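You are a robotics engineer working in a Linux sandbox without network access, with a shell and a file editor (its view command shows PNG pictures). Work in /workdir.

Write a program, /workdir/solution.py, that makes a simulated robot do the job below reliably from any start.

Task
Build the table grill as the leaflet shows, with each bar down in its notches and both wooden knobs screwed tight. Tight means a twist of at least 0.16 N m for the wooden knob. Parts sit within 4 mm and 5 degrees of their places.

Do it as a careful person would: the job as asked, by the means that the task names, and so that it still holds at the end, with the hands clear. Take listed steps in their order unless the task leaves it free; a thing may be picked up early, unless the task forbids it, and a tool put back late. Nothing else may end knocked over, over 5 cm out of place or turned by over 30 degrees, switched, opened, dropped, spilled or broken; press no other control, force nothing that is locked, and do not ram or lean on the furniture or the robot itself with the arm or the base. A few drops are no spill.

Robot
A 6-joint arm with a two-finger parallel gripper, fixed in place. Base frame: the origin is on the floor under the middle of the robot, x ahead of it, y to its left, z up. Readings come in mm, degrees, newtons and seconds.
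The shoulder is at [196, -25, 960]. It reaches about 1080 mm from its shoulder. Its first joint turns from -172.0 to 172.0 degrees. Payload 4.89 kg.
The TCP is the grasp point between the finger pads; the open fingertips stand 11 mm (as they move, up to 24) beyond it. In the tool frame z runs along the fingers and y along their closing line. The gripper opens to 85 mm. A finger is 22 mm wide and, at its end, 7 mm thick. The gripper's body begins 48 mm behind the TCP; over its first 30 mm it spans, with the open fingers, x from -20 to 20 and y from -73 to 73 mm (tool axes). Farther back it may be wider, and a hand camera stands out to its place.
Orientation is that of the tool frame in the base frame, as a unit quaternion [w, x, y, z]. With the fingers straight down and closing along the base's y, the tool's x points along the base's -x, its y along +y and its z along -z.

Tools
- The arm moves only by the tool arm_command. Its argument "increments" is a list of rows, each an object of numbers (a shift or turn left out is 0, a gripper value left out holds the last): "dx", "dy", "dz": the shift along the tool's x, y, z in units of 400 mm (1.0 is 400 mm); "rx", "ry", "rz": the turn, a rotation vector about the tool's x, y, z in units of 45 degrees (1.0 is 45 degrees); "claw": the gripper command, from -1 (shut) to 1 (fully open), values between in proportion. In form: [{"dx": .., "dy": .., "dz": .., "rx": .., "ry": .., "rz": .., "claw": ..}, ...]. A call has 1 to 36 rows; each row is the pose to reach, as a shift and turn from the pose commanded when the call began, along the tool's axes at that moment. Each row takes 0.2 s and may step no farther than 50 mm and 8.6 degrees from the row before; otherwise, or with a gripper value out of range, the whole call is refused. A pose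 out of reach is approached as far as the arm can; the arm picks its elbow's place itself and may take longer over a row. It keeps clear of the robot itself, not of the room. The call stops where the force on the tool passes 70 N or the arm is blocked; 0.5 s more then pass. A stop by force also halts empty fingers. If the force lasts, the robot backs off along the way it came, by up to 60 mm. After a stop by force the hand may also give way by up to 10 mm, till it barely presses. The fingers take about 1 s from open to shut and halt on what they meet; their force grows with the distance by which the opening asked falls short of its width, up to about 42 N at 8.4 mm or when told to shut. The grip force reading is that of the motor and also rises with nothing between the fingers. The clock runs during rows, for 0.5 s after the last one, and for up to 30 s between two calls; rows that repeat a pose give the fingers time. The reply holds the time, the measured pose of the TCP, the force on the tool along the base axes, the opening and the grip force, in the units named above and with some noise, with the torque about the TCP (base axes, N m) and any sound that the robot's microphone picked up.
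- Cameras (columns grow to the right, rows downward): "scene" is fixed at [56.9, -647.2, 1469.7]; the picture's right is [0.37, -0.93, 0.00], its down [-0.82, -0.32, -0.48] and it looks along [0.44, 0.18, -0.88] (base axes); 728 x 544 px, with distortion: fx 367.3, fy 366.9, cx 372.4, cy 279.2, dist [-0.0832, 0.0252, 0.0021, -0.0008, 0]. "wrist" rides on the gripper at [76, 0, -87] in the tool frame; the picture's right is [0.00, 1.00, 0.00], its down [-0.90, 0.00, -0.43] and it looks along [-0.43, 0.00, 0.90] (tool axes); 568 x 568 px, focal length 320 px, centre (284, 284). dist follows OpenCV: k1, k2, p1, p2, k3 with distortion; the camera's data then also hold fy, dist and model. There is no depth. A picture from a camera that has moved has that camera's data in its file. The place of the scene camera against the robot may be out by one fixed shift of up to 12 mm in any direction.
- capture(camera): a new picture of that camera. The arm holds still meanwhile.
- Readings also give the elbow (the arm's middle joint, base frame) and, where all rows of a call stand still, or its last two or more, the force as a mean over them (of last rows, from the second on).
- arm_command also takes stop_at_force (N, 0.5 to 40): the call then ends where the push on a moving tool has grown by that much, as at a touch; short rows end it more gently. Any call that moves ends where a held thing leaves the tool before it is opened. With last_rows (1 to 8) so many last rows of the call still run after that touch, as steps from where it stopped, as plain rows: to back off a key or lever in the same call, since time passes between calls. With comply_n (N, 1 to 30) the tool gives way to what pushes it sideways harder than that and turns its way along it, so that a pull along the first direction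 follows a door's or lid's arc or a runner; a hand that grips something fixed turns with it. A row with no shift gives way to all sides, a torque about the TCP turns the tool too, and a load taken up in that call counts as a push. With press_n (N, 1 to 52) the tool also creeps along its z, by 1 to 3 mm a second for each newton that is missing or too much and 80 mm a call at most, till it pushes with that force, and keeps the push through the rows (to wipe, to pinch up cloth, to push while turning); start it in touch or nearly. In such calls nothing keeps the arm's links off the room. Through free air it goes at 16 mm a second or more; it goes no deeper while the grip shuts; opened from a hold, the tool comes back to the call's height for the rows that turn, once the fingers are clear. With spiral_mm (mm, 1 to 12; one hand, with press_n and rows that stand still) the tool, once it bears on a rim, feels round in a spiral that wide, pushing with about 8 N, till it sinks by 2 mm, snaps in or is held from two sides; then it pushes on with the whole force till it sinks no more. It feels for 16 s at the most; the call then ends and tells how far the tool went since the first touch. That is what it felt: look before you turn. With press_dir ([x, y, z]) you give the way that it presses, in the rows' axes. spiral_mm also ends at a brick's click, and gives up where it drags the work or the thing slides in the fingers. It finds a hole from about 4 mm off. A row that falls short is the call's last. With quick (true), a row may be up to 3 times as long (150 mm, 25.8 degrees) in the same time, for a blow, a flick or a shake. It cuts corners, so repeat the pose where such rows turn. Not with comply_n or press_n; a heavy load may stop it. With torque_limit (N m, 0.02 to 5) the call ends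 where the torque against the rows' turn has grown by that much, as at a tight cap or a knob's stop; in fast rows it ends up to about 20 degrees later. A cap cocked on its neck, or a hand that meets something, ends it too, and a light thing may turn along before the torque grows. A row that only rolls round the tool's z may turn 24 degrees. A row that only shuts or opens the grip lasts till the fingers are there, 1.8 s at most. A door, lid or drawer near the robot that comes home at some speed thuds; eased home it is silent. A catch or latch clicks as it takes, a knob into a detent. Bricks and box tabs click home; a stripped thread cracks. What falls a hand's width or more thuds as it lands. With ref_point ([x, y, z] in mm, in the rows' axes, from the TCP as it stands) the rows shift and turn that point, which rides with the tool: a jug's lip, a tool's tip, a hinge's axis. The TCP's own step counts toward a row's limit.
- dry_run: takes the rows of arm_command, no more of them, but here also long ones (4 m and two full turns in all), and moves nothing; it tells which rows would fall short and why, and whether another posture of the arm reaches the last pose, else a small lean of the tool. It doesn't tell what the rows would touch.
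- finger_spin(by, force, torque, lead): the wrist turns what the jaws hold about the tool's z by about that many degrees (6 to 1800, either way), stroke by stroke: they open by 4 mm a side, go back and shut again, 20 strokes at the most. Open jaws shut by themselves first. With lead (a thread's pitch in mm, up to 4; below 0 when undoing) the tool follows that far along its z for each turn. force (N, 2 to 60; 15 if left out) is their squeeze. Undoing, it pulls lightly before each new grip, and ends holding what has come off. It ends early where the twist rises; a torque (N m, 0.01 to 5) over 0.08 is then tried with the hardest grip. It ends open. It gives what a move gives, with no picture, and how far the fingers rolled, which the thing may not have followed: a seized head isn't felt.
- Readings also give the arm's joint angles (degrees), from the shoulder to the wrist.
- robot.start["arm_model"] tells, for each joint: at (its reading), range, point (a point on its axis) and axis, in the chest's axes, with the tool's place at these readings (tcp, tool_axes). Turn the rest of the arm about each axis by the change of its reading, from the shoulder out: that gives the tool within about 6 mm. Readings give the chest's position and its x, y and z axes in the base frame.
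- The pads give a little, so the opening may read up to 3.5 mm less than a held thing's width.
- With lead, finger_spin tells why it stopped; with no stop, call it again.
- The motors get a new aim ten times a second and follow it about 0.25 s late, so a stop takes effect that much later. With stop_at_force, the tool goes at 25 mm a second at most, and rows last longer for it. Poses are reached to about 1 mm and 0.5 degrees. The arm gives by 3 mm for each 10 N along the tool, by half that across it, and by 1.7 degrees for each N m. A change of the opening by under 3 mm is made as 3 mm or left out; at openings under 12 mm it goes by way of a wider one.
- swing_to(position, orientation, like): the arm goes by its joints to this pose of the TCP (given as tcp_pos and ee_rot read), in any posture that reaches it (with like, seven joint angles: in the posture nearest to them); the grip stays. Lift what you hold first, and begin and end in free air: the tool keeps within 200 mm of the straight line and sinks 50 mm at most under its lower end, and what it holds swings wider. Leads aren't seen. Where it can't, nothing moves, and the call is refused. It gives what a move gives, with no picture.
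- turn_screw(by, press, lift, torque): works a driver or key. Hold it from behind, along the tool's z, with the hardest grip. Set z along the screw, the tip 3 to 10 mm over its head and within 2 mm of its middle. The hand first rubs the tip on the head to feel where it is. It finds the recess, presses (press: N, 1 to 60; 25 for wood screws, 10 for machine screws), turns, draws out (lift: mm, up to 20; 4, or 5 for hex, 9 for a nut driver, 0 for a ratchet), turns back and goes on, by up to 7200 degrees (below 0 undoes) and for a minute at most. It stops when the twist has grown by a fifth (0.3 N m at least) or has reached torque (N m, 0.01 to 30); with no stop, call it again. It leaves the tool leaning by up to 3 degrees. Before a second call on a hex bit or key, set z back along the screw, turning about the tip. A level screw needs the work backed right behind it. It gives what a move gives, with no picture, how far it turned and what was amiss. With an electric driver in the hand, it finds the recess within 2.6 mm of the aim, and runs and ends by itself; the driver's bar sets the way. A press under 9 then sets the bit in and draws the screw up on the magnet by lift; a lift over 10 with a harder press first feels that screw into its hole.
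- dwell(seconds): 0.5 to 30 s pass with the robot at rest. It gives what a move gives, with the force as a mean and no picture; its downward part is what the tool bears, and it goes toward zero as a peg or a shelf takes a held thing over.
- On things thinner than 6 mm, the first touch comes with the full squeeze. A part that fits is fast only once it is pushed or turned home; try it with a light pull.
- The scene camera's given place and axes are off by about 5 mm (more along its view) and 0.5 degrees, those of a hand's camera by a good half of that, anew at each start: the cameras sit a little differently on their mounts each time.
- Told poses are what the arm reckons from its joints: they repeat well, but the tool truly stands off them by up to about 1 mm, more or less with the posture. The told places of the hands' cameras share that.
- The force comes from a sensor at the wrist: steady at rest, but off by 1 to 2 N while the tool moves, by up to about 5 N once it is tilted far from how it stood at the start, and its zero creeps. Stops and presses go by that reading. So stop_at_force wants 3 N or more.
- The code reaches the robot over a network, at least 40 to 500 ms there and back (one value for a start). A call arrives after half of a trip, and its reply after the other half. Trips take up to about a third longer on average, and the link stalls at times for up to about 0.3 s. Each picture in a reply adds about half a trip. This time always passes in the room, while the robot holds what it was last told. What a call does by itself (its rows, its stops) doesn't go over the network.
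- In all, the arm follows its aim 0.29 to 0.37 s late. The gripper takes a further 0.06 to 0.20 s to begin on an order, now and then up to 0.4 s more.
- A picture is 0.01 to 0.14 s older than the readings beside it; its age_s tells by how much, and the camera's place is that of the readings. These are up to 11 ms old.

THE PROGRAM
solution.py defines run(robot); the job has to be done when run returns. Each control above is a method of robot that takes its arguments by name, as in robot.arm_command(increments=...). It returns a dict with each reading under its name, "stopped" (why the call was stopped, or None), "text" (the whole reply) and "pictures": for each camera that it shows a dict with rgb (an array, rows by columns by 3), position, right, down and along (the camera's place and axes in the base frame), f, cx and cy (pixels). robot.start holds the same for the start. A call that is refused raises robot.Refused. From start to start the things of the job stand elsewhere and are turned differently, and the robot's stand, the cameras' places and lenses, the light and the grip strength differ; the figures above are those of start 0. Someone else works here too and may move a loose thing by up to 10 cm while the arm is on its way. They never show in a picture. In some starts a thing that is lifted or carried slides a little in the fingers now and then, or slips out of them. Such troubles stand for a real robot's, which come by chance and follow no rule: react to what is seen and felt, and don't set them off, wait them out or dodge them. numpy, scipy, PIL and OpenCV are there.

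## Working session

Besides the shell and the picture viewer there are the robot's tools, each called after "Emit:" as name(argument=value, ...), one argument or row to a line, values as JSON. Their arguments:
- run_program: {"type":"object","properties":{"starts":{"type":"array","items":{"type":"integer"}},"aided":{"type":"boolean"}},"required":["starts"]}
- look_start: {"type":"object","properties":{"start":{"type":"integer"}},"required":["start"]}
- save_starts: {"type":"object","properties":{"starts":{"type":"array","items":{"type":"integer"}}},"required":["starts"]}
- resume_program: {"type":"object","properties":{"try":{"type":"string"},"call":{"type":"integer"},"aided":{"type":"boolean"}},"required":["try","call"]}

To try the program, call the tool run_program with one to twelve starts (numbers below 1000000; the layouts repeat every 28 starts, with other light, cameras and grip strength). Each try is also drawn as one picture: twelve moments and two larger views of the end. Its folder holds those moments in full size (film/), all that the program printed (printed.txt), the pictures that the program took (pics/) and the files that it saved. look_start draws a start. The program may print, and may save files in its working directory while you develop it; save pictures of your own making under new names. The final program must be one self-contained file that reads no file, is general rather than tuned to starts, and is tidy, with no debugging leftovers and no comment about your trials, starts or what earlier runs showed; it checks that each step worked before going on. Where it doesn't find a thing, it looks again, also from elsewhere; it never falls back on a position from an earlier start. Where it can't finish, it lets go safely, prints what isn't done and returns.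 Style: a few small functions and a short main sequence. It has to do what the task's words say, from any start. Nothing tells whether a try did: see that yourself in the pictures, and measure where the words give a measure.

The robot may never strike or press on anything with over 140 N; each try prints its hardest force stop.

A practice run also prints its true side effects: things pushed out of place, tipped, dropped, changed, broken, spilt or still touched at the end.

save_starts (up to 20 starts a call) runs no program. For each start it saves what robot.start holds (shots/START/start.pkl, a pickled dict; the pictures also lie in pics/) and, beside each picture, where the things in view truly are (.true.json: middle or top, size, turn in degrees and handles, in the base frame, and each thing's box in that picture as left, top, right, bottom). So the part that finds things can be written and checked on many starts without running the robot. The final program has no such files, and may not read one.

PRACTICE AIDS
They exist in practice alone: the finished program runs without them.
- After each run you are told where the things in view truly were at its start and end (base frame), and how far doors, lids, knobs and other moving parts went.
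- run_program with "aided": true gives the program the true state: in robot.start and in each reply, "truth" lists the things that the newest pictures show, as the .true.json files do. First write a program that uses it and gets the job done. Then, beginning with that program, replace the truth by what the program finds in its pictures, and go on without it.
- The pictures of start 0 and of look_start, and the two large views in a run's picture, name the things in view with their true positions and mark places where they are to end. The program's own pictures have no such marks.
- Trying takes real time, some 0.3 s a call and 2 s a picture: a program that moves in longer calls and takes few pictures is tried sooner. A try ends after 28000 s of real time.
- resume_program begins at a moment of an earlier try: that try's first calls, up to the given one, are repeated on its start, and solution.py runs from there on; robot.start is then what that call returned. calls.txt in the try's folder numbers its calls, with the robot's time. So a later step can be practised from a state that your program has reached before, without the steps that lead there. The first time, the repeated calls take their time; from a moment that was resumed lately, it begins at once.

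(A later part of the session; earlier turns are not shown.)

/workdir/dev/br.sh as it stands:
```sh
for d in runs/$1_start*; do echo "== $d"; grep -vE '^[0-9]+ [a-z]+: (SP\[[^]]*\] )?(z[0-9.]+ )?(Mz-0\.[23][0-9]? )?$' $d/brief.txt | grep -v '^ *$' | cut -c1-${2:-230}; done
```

```bash
cd /workdir; sh dev/br.sh 039 260
```

```text
== runs/039_start11
SURVEY {'knob': 1} SURVEY {'knob': 1} 
46 knob: SURVEY {'knob': 1} SURVEY {'knob': 1} DETOUR SETDOWN z16.1 
97 knob: SURVEY {'knob': 1} SURVEY {'knob': 1} TUM[-1.,0.7,-0.4],tilt90/90 SP[-3.3,-5.7,-1.5] z71.4 !!166 the firebox has moved 
184 knob: SURVEY DETOUR !!205 no knob could be found and grasped 
205 knob: DETOUR !!208 no knob could be found and grasped ABORT 
END 208 t620 cpu94
== runs/039_start13
SURVEY 
62 knob: DETOUR SETDOWN z15.8 
76 knob: TUM[-1.5,-0.6,-0.3],tilt90/90 SP[-0.3,-4.1,-1.2] z72.4 !!108 the firebox has moved 
126 pan: DROP83 !!138 on purpose 
138 pan: TUM[-1.4,-0.3,-0.7],tilt0/1 z32.1 
161 grate: DROP68 !!173 on purpose 
173 grate: TUM[-1.2,-0.9,-0.6],tilt0/1 z53.2 
196 cup: [207 heard: thud] DROP112 !!208 on purpose 
208 cup: TUM[-1.,-0.1,1.3],tilt180/179 TUM[-1.,-0.1,1.7],tilt180/179 DETOUR SETDOWN z16.8 
234 cup: TUM[-0.7,-0.8,0.],tilt90/90 SP[-0.2,-0.2,-5.4] z29.7 
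259 gutter: DROP62 !!271 on purpose 
271 gutter: TUM[-0.2,-0.2,-0.8],tilt90/88 DETOUR COST100 SETDOWN z6.5 
289 gutter: TUM[-0.5,-0.,-0.1],tilt0/1 z67.6 
352 bar: z32.1 HOP 
363 bar: DROP149 !!375 on purpose 
375 bar: TUM[-1.4,-0.3,-0.4],tilt3/3 z102.1 
398 bar: z31.8 HOP 
409 bar: [420 heard: thud] DROP122 !!421 on purpose 
421 bar: TUM[-0.6,-0.3,-0.5],tilt0/1 z102.0 
444 bar: z31.9 HOP 
474 bar: z31.4 HOP 
485 bar: [496 heard: thud] DROP155 !!497 on purpose 
497 bar: TUM[-0.5,0.2,-0.6],tilt0/1 z102.2 
520 bar: z31.1 HOP 
531 bar: DROP62 !!543 on purpose 
543 bar: TUM[-1.3,0.1,-0.5],tilt0/1 z101.7 
566 bar: DROP63 !!578 on purpose 
578 bar: TUM[-0.4,-0.1,0.5],tilt0/2 z101.2 
END 602 t1933 cpu353
== runs/039_start3
SURVEY 
28 knob: DETOUR DROP80 !!40 on purpose 
40 knob: TUM[0.,-0.4,-1.],tilt78/78 SP[1.8,3.8,-0.7] z72.4 !!72 the firebox has moved 
90 knob: DROP89 !!102 on purpose 
102 knob: TUM unseen SEEK TUM TUM !!145 no knob could be found and grasped 
145 knob: TUM unseen SEEK TUM TUM !!188 no knob could be found and grasped ABORT 
END 188 t646 cpu137
== runs/039_start4
SURVEY 
28 knob: [39 heard: thud] DROP156 !!40 on purpose 
40 knob: TUM[0.,1.8,-0.8],tilt180/178 TUM[0.,1.2,-0.5],tilt180/179 DETOUR SETDOWN z16.0 
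65 knob: TUM[-0.1,1.2,0.8],tilt90/90 SLID85/91(-1,0,-3,0,-3,0) SP[1.9,0.9,-8.5] z74.9 Mz-0.32 
104 knob: [115 heard: thud] DROP142 !!116 on purpose 
116 knob: TUM[0.1,0.5,-0.1],tilt76/77 z74.5 Mz-0.3 
153 pan: DROP70 !!165 on purpose 
165 pan: TUM[-0.9,1.5,0.9],tilt0/1 H81/87(0,0,-5,0,0,0) z31.7 
207 cup: [218 heard: thud] DROP145 !!219 on purpose 
219 cup: TUM DETOUR SETDOWN z17.9 
237 cup: TUM[1.,0.8,-0.3],tilt90/88 DETOUR SETDOWN z0.8 
255 cup: TUM[0.2,0.8,-0.8],tilt0/1 z28.3 
278 gutter: DROP132 !!290 on purpose 
290 gutter: TUM[0.5,1.5,-0.],tilt0/2 SP[0.0,1.8,-5.4] z67.3 
334 comb: z63.9 V48/48(1,0,0,0,0,0) 
353 bar: z31.2 HOP 
364 bar: DROP152 !!376 on purpose 
376 bar: TUM[-0.1,1.4,0.1],tilt13/13 z101.6 
399 bar: z31.5 HOP 
429 bar: z31.3 HOP 
440 bar: [451 heard: thud] DROP140 !!452 on purpose 
452 bar: TUM[-0.1,0.9,-0.4],tilt0/1 z102.3 
475 bar: z31.8 HOP 
505 bar: z31.3 HOP 
516 bar: [527 heard: thud] DROP100 !!528 on purpose 
528 bar: TUM[-0.2,0.7,-0.4],tilt0/1 z101.6 
551 bar: DROP88 !!563 on purpose 
563 bar: TUM[-0.2,0.9,0.6],tilt0/1 z101.7 
END 587 t1778 cpu297
== runs/039_start8
SURVEY 
28 knob: DRAG [50 heard: thud] DROP116 !!51 on purpose 
51 knob: DRAG TUM unseen SEEK TUM TUM SP[-4.3,2.3,-2.9] z70.8 !!132 the firebox has moved 
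150 knob: TUM unseen SEEK TUM TUM !!193 no knob could be found and grasped 
193 knob: TUM unseen SEEK TUM TUM !!236 no knob could be found and grasped ABORT 
END 236 t684 cpu113
== runs/039_start9
SURVEY 
61 knob: SP[1.5,-0.9,-8.3] z74.6 Mz-0.18 
152 gutter: [163 heard: thud] DROP100 !!164 on purpose 
164 gutter: TUM[0.9,-1.5,0.4],tilt90/89 DETOUR COST100 SETDOWN z7.9 
182 gutter: TUM[1.4,-0.9,-0.2],tilt90/89 DETOUR COST100 SETDOWN z7.7 
201 gutter: TUM[1.2,-0.8,0.],tilt0/1 SP[-0.3,-1.5,-5.4] z67.0 
265 bar: z31.6 HOP 
276 bar: DROP91 !!288 on purpose 
288 bar: TUM[0.9,-0.6,-0.4],tilt13/13 z101.8 
312 bar: z32.1 HOP 
342 bar: z31.3 HOP 
372 bar: z31.6 HOP 
402 bar: z31.6 HOP 
END 452 t1411 cpu295
```

```bash
cd /workdir && ls && wc -l src/*.py && cat dev/mk.sh && cat dev/br.sh && cat dev/log.py
```

```text
dev
pics
runs
shots
solution.py
src
src_old
src_v32
src_v36
start0
   57 src/a_geom.py
  171 src/b_models.py
  104 src/c_arm.py
  233 src/d_vision.py
  176 src/e_plan.py
  295 src/f_bench.py
  386 src/g_hands.py
   32 src/z_main.py
 1454 total
cd /workdir; cat src/*.py dev/log.py > solution.py; cd /tmp && python3 -c "import sys; sys.path.insert(0,'/workdir'); import solution"
for d in runs/$1_start*; do echo "== $d"; grep -vE '^[0-9]+ [a-z]+: (SP\[[^]]*\] )?(z[0-9.]+ )?(Mz-0\.[23][0-9]? )?$' $d/brief.txt | grep -v '^ *$' | cut -c1-${2:-230}; done

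# ---- dev logging
from types import SimpleNamespace
import time as _time, pickle as _pickle, json as _json
np.set_printoptions(precision=1,suppress=True,linewidth=200)
_f=open('log.txt','w',buffering=1); _S=SimpleNamespace(n=0,t=0,truth=[],depth=0,bench=None,pic=0,w=85,states={},fits=[])
_NAMES={'grill firebox':'firebox','wooden knob':'knob','fat gutter':'gutter','notched comb':'comb','grill bar':'bar'}
def _log(*a): print(f'{_S.n:3d} {_S.t:4.0f}',*a,file=_f)
_g=open('brief.txt','w',buffering=1)
def _b(x): _g.write(x+' '); _g.flush()
def _v(v): return ','.join('%.0f'%x for x in np.round(v)+0.)
def _nm(sh): return next((k for k,v in SHAPES.items() if v is sh),'?')
def _mid(name,T): return apply(T,(0,0,11.5) if name=='bar' else SHAPES[name].middle)
def _truth(name,T):
    c=_mid(name,T); L=[t for t in _S.truth if _NAMES.get(t['name'],t['name'])==name]
    return min(L,key=lambda t:norm(c-t['centre'])) if L else None
def _true(name,T):
    t=_truth(name,T); return f"true{np.array(t['centre'])-_mid(name,T)} tilt{t['tilt']}" if t else ''
class _R:
    def __init__(s,r): s.r=r; s.start=r.start; s.Refused=r.Refused
    def __getattr__(s,k):
        fn=getattr(s.r,k)
        def call(**a):
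            r=fn(**a); _S.n+=1; _S.t=r.get('time',_S.t)
            if k=='capture':
                _S.truth=r.get('truth',[]); B=_S.bench
                if B: _S.states[_S.n]=dict(jaws=B.arm.jaws,width=B.arm.reply['opening'],box=None if B.box is None else B.box.pose,things=[(t.name,t.pose.copy(),t.seat,t.grip if t is B.held else None) for t in B.things],mount=B.mount,camera=B.camera,level=B.level,truth=_S.truth,at=r['pictures']['wrist']['position']); _pickle.dump(_S.states,open('states.pkl','wb'))
            else:
                extra={x:v for x,v in a.items() if x not in('increments','press_dir','force','lead')}
                odd=[l for l in r['text'].split('\n') if any(w in l for w in('sound','reach','heard'))]
                if extra or r['stopped'] or odd or (k=='arm_command' and len(a['increments'])==2 and abs(r['opening']-_S.w)>1): _log('   ',k[:6],*(f'{x[:6]}={v}' for x,v in extra.items()),np.array(r['tcp_pos']),'F',np.array(r['wrist_force']),'Mz',r['moment'][2],'w',r['opening'],(r['stopped'] or '')[11:40],*[o[:200] for o in odd],*[x[-22:] for x in r['text'].split('\n') if 'first touch' in x])
                if 'spiral_mm' in a: _b('SP'+''.join(x.split(':')[1].replace(' ','') for x in r['text'].split('\n') if 'first touch' in x))
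                if 'torque_limit' in a: _b(f"Mz{r['moment'][2]}")
                if odd: _b(f'[{_S.n} '+odd[0][:60]+']')
                if r['stopped'] and (not extra or 'left the' in r['stopped']): _b(f'[{_S.n} '+r['stopped'][8:45]+' '+_v(r['tcp_pos'])+']')
            _S.w=r.get('opening',_S.w)
            return r
        return call
_fit=fit
def fit(shape,T,views,leeway,axes=None,others=()):
    P,e=_fit(shape,T,views,leeway,axes,others)
    if not _S.depth:
        A=frame(apply(T,shape.middle)) if axes is None else axes; d=unscrew(inv(A)@P@inv(T)@A)
        _log('  fit',_nm(shape),len(views),leeway[0],f'{e:.2f}',d,'hand' if axes is not None else '',_true(_nm(shape),P)); _S.fits.append((e,d))
    return P,e
def _wrap(name,quiet=False,show=None,before=None):
    fn=globals()[name]
    def w(*a,**k):
        if before: before(*a)
        if not show: _log(name,*[x if isinstance(x,str) else getattr(x,'name','') for x in a[1:]])
        _S.depth+=quiet; t=_time.process_time()
        try: r=fn(*a,**k)
        except Mishap as m:
            if not getattr(m,'told',0): m.told=1; _b(f'!!{_S.n} {m}'); _log('!! MISHAP',name,m)
            raise
        finally: _S.depth-=quiet
        if show and not _S.depth: _log(name,show(r,*a),f'cpu{_time.process_time()-t:.0f}')
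        return r
    globals()[name]=w
_lean=lambda T:'%.0f'%np.degrees(np.arccos(-T[2,2]*.99999))
_tag=lambda x:(lambda *a:_b(x))
_wrap('find',True,lambda r,b,n,*a:n+' '+' '.join(_true(n,T) for T in r))
_wrap('find_firebox',True,lambda r,b:_true('firebox',b.box.pose)+f' level {b.level:.1f}')
_wrap('tumbled',True,lambda r,b,t,v,*a:(lambda x:_b("TUM"+x[4:]) or x)('none' if r is None else ",".join(_true(t.name,r).split()).replace("[,","[").replace(",]","]")+'/%.0f'%np.degrees(np.arccos(r[2,2]*.9999))))
_wrap('sight',False,lambda r,b,t:(r or _b('unseen'),f'{t.name} {r} '+_true(t.name,t.pose))[1])
_wrap('survey',True,lambda r,b,*a:(missing(b) and _b(str(missing(b))) or '')+' '.join(t.name[:4]+str(t.pose[:2,3].round().astype(int)) for t in b.things),_tag('SURVEY'))
_wrap('detour',False,lambda r,b,t,g:f'{t.name} goals {len(g)} found {bool(r)}',_tag('DETOUR'))
_wrap('hop',False,lambda r,*a:_b('HOP'*r) or str(r)); _wrap('haul',before=_tag('HAUL')); _wrap('seek',before=_tag('SEEK')); _wrap('find_holder',True,lambda r,b,n,v:str(b.loose(HOLDERS[n])[0].pose[:2,3]))
_wrap('take',before=lambda b,t,g,T:(g.cost>=40 and _b(f'COST{g.cost:.0f}')) or _log(f'  grasp {GRASPS[t.name].index(g)} w{g.width} lean {_lean(T)} slant {np.degrees(np.arcsin(T[2,1])):.0f} q6 {joints(T,180)[5]:.0f}'))
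_wrap('build_in',before=lambda b,n,s:_b(f'\n{_S.n} {n.split()[-1]}:'))
_wrap('set_down',before=_tag('SETDOWN'))
for _n in ('put','tighten','inspect'): _wrap(_n)
_th=take_hold
def take_hold(b,n,g,T):
    if n.name=='firebox': _b('DRAG')
    return _th(b,n,g,T)
_in=inspect
def inspect(b,t):
    _S.fits=[]
    try: _in(b,t)
    finally:
        F=_S.fits
        if F and F[0][0]<.55: _b(f'B{F[0][0]*100:.0f}')
        for (a,_),(c,d) in zip(F[1::2],F[2::2]):
            if a<.48 or c>a+.04: _b(f'V{a*100:.0f}/{c*100:.0f}({_v(d)})')
_sg=see_grip
def see_grip(bench,view):
    th=bench.held; N=view.tcp@inv(th.grasp.pose); t=_truth(th.name,N)
    if t:
        d=(np.array(t['centre'])-_mid(th.name,N))@view.tcp[:3,:3]; dt=t['tilt']-np.degrees(np.arccos(N[2,2]*.99999)); _log('  in hand true',d,round(dt))
        if norm(d)>3 or abs(dt)>2: _b(f'T({_v(d)};{dt:.0f})')
    g0=th.grip; _S.fits=[]; _sg(bench,view); (a,_),(c,d)=_S.fits[0],_S.fits[-1]
    if th.grip is not g0 or c>a+.04: _b(('SLID' if th.grip is not g0 else 'H')+f'{a*100:.0f}/{c*100:.0f}({_v(d)})')
_lo=lower
def lower(bench,seat):
    _S.fits=[]; r=_lo(bench,seat)
    if _S.fits: _b('SITS%.0f/%.0f'%(_S.fits[0][0]*100,_S.fits[1][0]*100))
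    return r
_lg=let_go
def let_go(bench,w):
    if bench.held:
        z=(inv(bench.box.pose)@bench.arm.pose@bench.held.grip)[2,3]; _log('  let go at z',round(z,1)); _b(f'z{z:.1f}')
    return _lg(bench,w)
_init=Bench.__init__
def _i(s,r): _init(s,r); _S.bench=s
Bench.__init__=_i
_run=run
def run(robot):
    try: _run(_R(robot))
    except SystemExit: print('aborted')
    finally: _b(f'\nEND {_S.n} t{_S.t:.0f} cpu{_time.process_time():.0f}\n'); _log('END cpu',round(_time.process_time()))
_at=attempt; _S.lost=0
def attempt(action,bench,*d):
    n=_S.n; ok=_at(action,bench,*d)
    _S.lost=_S.lost+1 if not ok and open('brief.txt').read().endswith('grasped ') else 0
    if _S.lost>=2: _b('ABORT'); raise SystemExit
    return ok
```

```bash
cd /workdir && cat src/a_geom.py src/b_models.py src/c_arm.py
```

```text
"""Builds the table grill: knobs, ash pan, coal grate, drip cup, gutter, combs and bars.

Poses are 4x4 matrices in the base frame (mm). Parts are found by matching their models to the
wrist camera's pictures, and every step is checked the same way before the next one begins.
"""
from copy import copy
from functools import lru_cache
from itertools import islice, product

import cv2
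import numpy as np
from numpy.linalg import inv, norm
from scipy.spatial import ConvexHull
from scipy.spatial.distance import cdist
from scipy.spatial.transform import Rotation


# ---------------------------------------------------------------- poses

def frame(xyz=(0, 0, 0), yaw=0, pitch=0, roll=0):
    T = np.eye(4)
    T[:3, :3] = Rotation.from_euler("ZYX", [yaw, pitch, roll], degrees=True).as_matrix()
    T[:3, 3] = xyz
    return T


def screw(v):
    """The pose of a shift (mm) and a rotation vector (degrees), given as six numbers."""
    T = np.eye(4)
    T[:3, :3] = Rotation.from_rotvec(v[3:], degrees=True).as_matrix()
    T[:3, 3] = v[:3]
    return T


def unscrew(T):
    return np.r_[T[:3, 3], Rotation.from_matrix(T[:3, :3]).as_rotvec(degrees=True)]


def apply(T, points):
    return np.asarray(points, float) @ T[:3, :3].T + T[:3, 3]


def raised(T, height):
    return frame((0, 0, height)) @ T


def tool(xyz, yaw=0, tilt=0):
    """A hand pointing down, leaning about its closing line (below 0: the camera side is up)."""
    return frame(xyz, yaw, 180 - tilt)


def line(A, B, mm=45, degrees=8):
    """Evenly spaced poses from A (left out) to B."""
    v = unscrew(inv(A) @ B)
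    n = int(max(norm(v[:3]) / mm, norm(v[3:]) / degrees)) + 1
    return [A @ screw(v * i / n) for i in range(1, n + 1)]


# ---------------------------------------------------------------- models

RANDOM = np.random.default_rng(0)


def block(xs, ys, zs):
    return np.array(list(product(xs, ys, zs)), float)


def plate(outline, ys):
    return np.array([(x, y, z) for x, z in outline for y in ys], float)


def rod(x, y, profile, sides=24):
    angles = np.arange(sides) * 2 * np.pi / sides
    return np.array([(x + r * np.cos(a), y + r * np.sin(a), z) for r, z in profile for a in angles])


def pot(y, inner, outer, foot, top):
    return [rod(0, y, [(outer, foot), (outer, top)]), rod(0, y, [(inner, top - 1), (inner, top + 0.3)])]


def mirrored(axis, *solids):
    return [*solids, *(solid * np.where(np.arange(3) == axis, -1, 1) for solid in solids)]


def across(solid):
    return solid[:, [1, 0, 2]]


def tray(length, width, wall, foot, top, flare=0):
    def side(out, half):
        return np.array([(out - d - t, s * (half - d), z) for d, z in ((flare, foot), (0, top))
                         for t in (0, wall) for s in (-1, 1)])
    floor = block((flare - length, length - flare), (flare - width, width - flare), (foot, foot + wall))
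    return [floor, *mirrored(0, side(length, width)), *mirrored(1, across(side(width, length)))]


class Shape:
    """A union of convex solids, with points along its edges, their directions and their two face normals."""

    def __init__(self, solids, spacing=3):
        self.solids = solids
        hulls = [ConvexHull(solid) for solid in solids]
        self.planes = [np.unique(hull.equations.round(5), axis=0) for hull in hulls]
        rows = []
        for hull in hulls:
            for i, j in ((i, j) for i, beside in enumerate(hull.neighbors) for j in beside if j > i):
                normals = hull.equations[[i, j], :3]
                if normals[0] @ normals[1] < 0.9999:
                    a, b = hull.points[np.intersect1d(hull.simplices[i], hull.simplices[j])]
                    n = int(max(norm(b - a) / spacing, norm(b - a) > 1.4))
                    rows += [[a + (b - a) * (k + 0.5) / n, (b - a) / norm(b - a), *normals] for k in range(n)]
        rows = np.array(rows)
        for one, other in ((2, 3), (3, 2)):
            inward = rows[:, one] * (rows[:, one] * rows[:, other]).sum(1)[:, None] - rows[:, other]
            rows = rows[self.distance(rows[:, 0] + 0.2 * (rows[:, one] + inward / norm(inward, axis=1)[:, None])) > 0]
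        self.points, self.along, self.normals = rows[:, 0], rows[:, 1], rows[:, 2:]
        self.rarity = ((self.along @ self.along.T) ** 8).mean(1) ** -0.5
        self.middle = (self.points.min(0) + self.points.max(0)) / 2
        faces = np.vstack([hull.points[hull.simplices] for hull in hulls])
        areas = norm(np.cross(faces[:, 1] - faces[:, 0], faces[:, 2] - faces[:, 0]), axis=1) / 2
        faces = np.repeat(faces, (areas / 150).astype(int), axis=0)
        self.skin = np.r_[self.points, (RANDOM.dirichlet([1, 1, 1], len(faces))[..., None] * faces).sum(1)]

    def distance(self, points):
        """How far at least each point lies outside the shape."""
        return np.min([(points @ p[:, :3].T + p[:, 3]).max(1) for p in self.planes], 0)

    def hides(self, points, eye, margin=-0.15):
        hidden = np.zeros(len(points), bool)
        for p in self.planes:
            a, b = points @ p[:, :3].T + p[:, 3] - margin, p[:, :3] @ eye + p[:, 3] - margin
            cut = a / (a - b + 1e-9)
            hidden |= np.where(a > 0, np.where(b < 0, cut, 9), 0).max(1) < np.where((b > 0) & (a <= 0), cut, 1).min(1)
        return hidden

    def outline(self, eye):
        """The indices of the points on contours and creases that show from eye."""
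        facing = np.einsum("ij,ikj->ik", eye - self.points, self.normals) > 0
        sharp = (self.normals[:, 0] * self.normals[:, 1]).sum(1) < 0.75
        shown = np.flatnonzero((facing[:, 0] != facing[:, 1]) | (facing[:, 0] & sharp))
        return shown[~self.hides(self.points[shown], eye)]


def firebox_solids():
    def wall(outline):
        return across(plate(outline, (115, 118)))
    end = [wall([(-70, 29), (-53, 29), (-53, 82), (-54.5, 86), (-70, 86)]),
           wall([(70, 29), (53, 29), (53, 82), (54.5, 86), (70, 86)]),
           wall([(-47, 29), (47, 29), (47, 82), (45.5, 86), (-45.5, 86), (-47, 82)]),
           block((115, 118), (-54, -46), (29, 69)), block((115, 118), (46, 54), (29, 74.4)),
           block((102, 117), (-67, 67), (45, 53)),
           block((117, 172), (-14, 14), (63, 66)), rod(157.8, 0, [(4, 65), (4, 82)], 16),
           block((100, 117), (-111, -69), (65, 68)), block((114.4, 117), (-111, -82), (65, 78)),
           block((100, 117), (-112.3, -109.4), (65, 78)), block((100, 117), (-84, -81.5), (65, 78)),
           *mirrored(1, rod(100, 54, [(6.5, 0), (6.5, 30)], 12))]
    return [block((-118, 118), (-70, 70), (29, 32)), *mirrored(1, block((-118, 118), (67, 70), (29, 86))),
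            *mirrored(0, *end), *pot(-97.2, 18.8, 21.8, 25, 37)]


def grate_solids():
    bars = [block((-113, 113), (y - 2.75, y + 2.75), (0, 3.8)) for y in np.arange(-4, 5) * 15.53]
    rails = [block(xs, (-64.9, 64.9), (0, 3.8)) for xs in ((-113, -106), (-4, 4), (106, 113))]
    return [*bars, *rails, block((-7.2, 7.2), (-19.5, 19.5), (1, 21.5))]


def comb_solids(ys):
    keel = plate([(-110, 0), (110, 0), (115, 10), (115, 12), (-115, 12), (-115, 10)], ys)
    end = plate([(107.7, 10), (126, 10), (126, 37), (114, 51), (109.5, 51), (107.7, 47)], ys)
    flanks = plate([(-19, 11), (19, 11), (19, 36), (6.3, 47), (-6.3, 47), (-19, 36)], ys)
    top = plate([(-6.3, 47), (6.3, 47), (4.8, 51), (-4.8, 51)], ys)
    return [keel, *mirrored(0, end, flanks[flanks[:, 0] < 9] + (114, 0, 0)),
            *(solid + (x, 0, 0) for solid in (flanks, top) for x in range(-76, 77, 38))]


def bar_solids():
    return mirrored(0, plate([(0, 6), (12.2, 16.6), (10.2, 17.4), (0, 8.8)], (-95, 95)),
                    block((10.2, 12.2), (-95, 95), (16.6, 23)))


def fingertip(width):
    return np.interp(width, [0, 20, 40, 60, 85], [23.8, 24.1, 22.4, 18.7, 10.7])


@lru_cache(None)
def hand(width):
    """The hand at this opening: fingers, palm, wrist and, last, the camera."""
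    tip, gap, knuckle = fingertip(width), width / 2, 66 + width / 12
    pad = plate([(gap, tip), (gap + 7, tip), (gap + 8, tip - 38), (gap, tip - 38)], (-11, 11))
    back = plate([(gap + 7, tip - 6), (gap + 13.5, tip - 6), (gap + 14.7, tip - 31), (gap + 7, tip - 31)], (-7.5, 7.5))
    joint = block((gap + 7, gap + 21), (-14, 14), (tip - 31, tip - 42))
    link = plate([(gap, tip - 38), (gap + 30, tip - 42), (knuckle, -66), (knuckle, -95), (6, -85), (6, -70)], (-18, 18))
    palm = plate([(-8, -48), (8, -48), (20, -55), (20, -80), (-20, -80), (-20, -55)], (-30, 30))
    return Shape([*mirrored(1, across(pad), across(back), across(joint), across(link)), palm, rod(0, 0, [(38, -66), (44, -200)], 12),
                  block((-62, -30), (-15, 15), (-90, -125)), block((62, 105), (-18, 18), (-78, -125))], 6)


SHAPES = {
    "firebox": Shape(firebox_solids()),
    "knob": Shape([rod(0, 0, [(11, 0), (11, 18)]), rod(0, 0, [(11.2, 17.3), (16, 23.2), (16, 39.5), (12, 45)]),
                   rod(0, 0, [(4.6, -0.3), (4.6, 1)], 12)], 2),
    "ash pan": Shape([*tray(100, 64.5, 1.5, 0, 12, 2), block((-6, 6), (-23, 23), (1, 19))]),
    "coal grate": Shape(grate_solids(), 4),
    "drip cup": Shape(pot(0, 15.3, 18, 0, 31)),
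    "gutter": Shape([*tray(113.5, 11, 2, 0, 19), rod(0, 0, [(4, -0.3), (4, 2.3)], 16)]),
    "comb": Shape(comb_solids((-2, 2))),
    "bar": Shape(bar_solids()),
    "leaflet": Shape([plate([(0, 0), (134, 265), (137, 265), (3, 0)], (-210, 210))], 6),
    "rack": Shape([*mirrored(1, *comb_solids((60, 68))), *mirrored(0, block((89, 101), (-61, 61), (0, 12)))]),
    "stand": Shape([block((-75, 75), (-33, 33), (0, 6)), *mirrored(1, *(block((-75, 75), ys, (5, 17)) for ys in ((9, 16.3), (21.7, 29))))]),
}


def rolled(name, T, angle, yaw=0):
    """A part's pose T, turned about the middle of the part: about its upright axis, then about its long one."""
    middle = frame(SHAPES[name].middle)
    return T @ middle @ (frame(yaw=yaw, pitch=angle) if name == "bar" else frame(yaw=yaw, roll=angle)) @ inv(middle)


def laid(name, angle):
    """The pose of a part that lies on the plane z = 0, rolled by that angle."""
    T = rolled(name, frame(-SHAPES[name].middle), angle)
    return raised(T, -apply(T, np.vstack(SHAPES[name].solids))[:, 2].min())


def heading(name, T):
    """The compass direction of a part's long axis."""
    x, y, _ = T[:3, int(name == "bar")]
    return np.degrees(np.arctan2(y, x))

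# ---------------------------------------------------------------- arm

SHOULDER = np.array([60, 0, 960])
UPPER_ARM, FOREARM, SIDE, WRIST, TOOL = 425, 392, 134, 100, 242
FLIP = frame(pitch=180)


def bearing(T):
    return np.degrees(np.arctan2(T[1, 3], T[0, 3] - SHOULDER[0]))


def radius(T):
    return norm((T[:3, 3] - SHOULDER)[:2])


def outward(T, distance):
    """T, shifted away from the robot."""
    return frame(apply(frame(yaw=bearing(T)), (distance, 0, 0))) @ T


def links(q):
    """The frames of the forearm's start and end, of the wrist and of the TCP at joint angles q."""
    elbow = frame(SHOULDER, q[0], q[1]) @ frame((0, 0, UPPER_ARM), pitch=q[2])
    end = elbow @ frame((0, 0, FOREARM), pitch=-q[3])
    wrist = end @ frame((WRIST, SIDE, 0), roll=90 - q[4])
    return elbow, end, wrist, wrist @ frame((0, 0, -TOOL), -q[5]) @ FLIP


def joints(T, slack=0):
    """The joint angles that reach T with the elbow up, or None if they pass their safe ranges by over slack."""
    x, y, z = T[:3, 3] - TOOL * T[:3, 2] - SHOULDER
    out = np.sqrt(max(x * x + y * y - SIDE ** 2, 1))
    turn = np.degrees(np.arctan2(y, x) - np.arctan2(SIDE, out))
    pitch, roll, spin = Rotation.from_matrix((frame(yaw=-turn) @ T @ FLIP)[:3, :3]).as_euler("YXZ", degrees=True)
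    out, z = out - WRIST * np.cos(np.radians(pitch)), z + WRIST * np.sin(np.radians(pitch))
    bend = np.arccos(np.clip((out ** 2 + z ** 2 - UPPER_ARM ** 2 - FOREARM ** 2) / (2 * UPPER_ARM * FOREARM), -1, 1))
    lift = np.arctan2(out, z) - np.arctan2(FOREARM * np.sin(bend), UPPER_ARM + FOREARM * np.cos(bend))
    lift, bend = np.degrees([lift, bend])
    if min(bend - 13, 145 - bend, pitch + 90, 45 - pitch, 66 - abs(roll), 170 - abs(spin)) > -slack:
        return np.array([turn, lift, bend, lift + bend - pitch, 90 - roll, -spin])


def drawn_in(T):
    """T, moved towards the robot until the arm is no longer stretched."""
    while joints(T, 180)[2] < 13 and radius(T) > 400:
        T = outward(T, -5)
    return T


def swing(A, B):
    """Poses from A to B by way of the joints, which keeps them inside their ranges."""
    start, goal = joints(A, 180), joints(B, 180)
    n = 1
    while True:
        poses = [links(q)[-1] for q in np.linspace(start, goal, n + 1)]
        if all(len(line(P, Q)) == 1 for P, Q in zip(poses, poses[1:])):
            return poses[1:]
        n += 1 + n // 8


class Arm:
    """Keeps track of the commanded pose, from which the robot counts each call's rows.
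    Its poses are those of the jaws, which stand a little off the told TCP."""

    def __init__(self, robot):
        self.robot, self.width, self.jaws = robot, 85, np.eye(4)
        self.note(robot.start, 1)

    def note(self, reply, trust):
        w, x, y, z = reply["ee_rot"]
        self.reply = reply
        self.pose = screw([*reply["tcp_pos"], *Rotation.from_quat([x, y, z, w]).as_rotvec(degrees=True)]) @ self.jaws
        self.aim = self.pose if trust == 1 else self.aim @ screw(trust * unscrew(inv(self.aim) @ self.pose))

    def follow(self, poses, width=None, **limits):
        """Moves through the poses; False if the move was cut short."""
        self.width = self.width if width is None else width
        poses = [*poses, poses[-1]]
        while poses:
            steps = [unscrew(self.jaws @ inv(self.aim) @ T @ inv(self.jaws)) for T in poses[:36]]
            steps = steps[:next((i for i, step in enumerate(steps) if norm(step[3:]) > 170), 36)]
            rows = [dict(zip(("dx", "dy", "dz", "rx", "ry", "rz"), (step / np.repeat([400, 45], 3)).tolist()),
                         claw=self.width / 42.5 - 1) for step in steps]
            reply = self.robot.arm_command(increments=rows, **limits)
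            self.aim, poses = poses[len(rows) - 1], poses[len(rows):]
            if reply["stopped"] or "out of reach" in reply["text"]:
                self.note(reply, 1)
                return False
            self.note(reply, 0 if limits or poses else 0.4)
        return True

    def move(self, T, width=None):
        return self.follow(line(self.aim, T), width)

    def feel(self, *poses, force=5):
        """Moves slowly through the poses, the last stretch more slowly still, or until the hand meets something."""
        poses = [self.aim, *poses]
        steps = [4] * (len(poses) - 2) + [1.5]
        return self.follow([T for A, B, mm in zip(poses, poses[1:], steps) for T in line(A, B, mm, 1)], stop_at_force=force)

    def grip(self, width):
        self.follow([self.aim], width)
        return self.reply["opening"]
```

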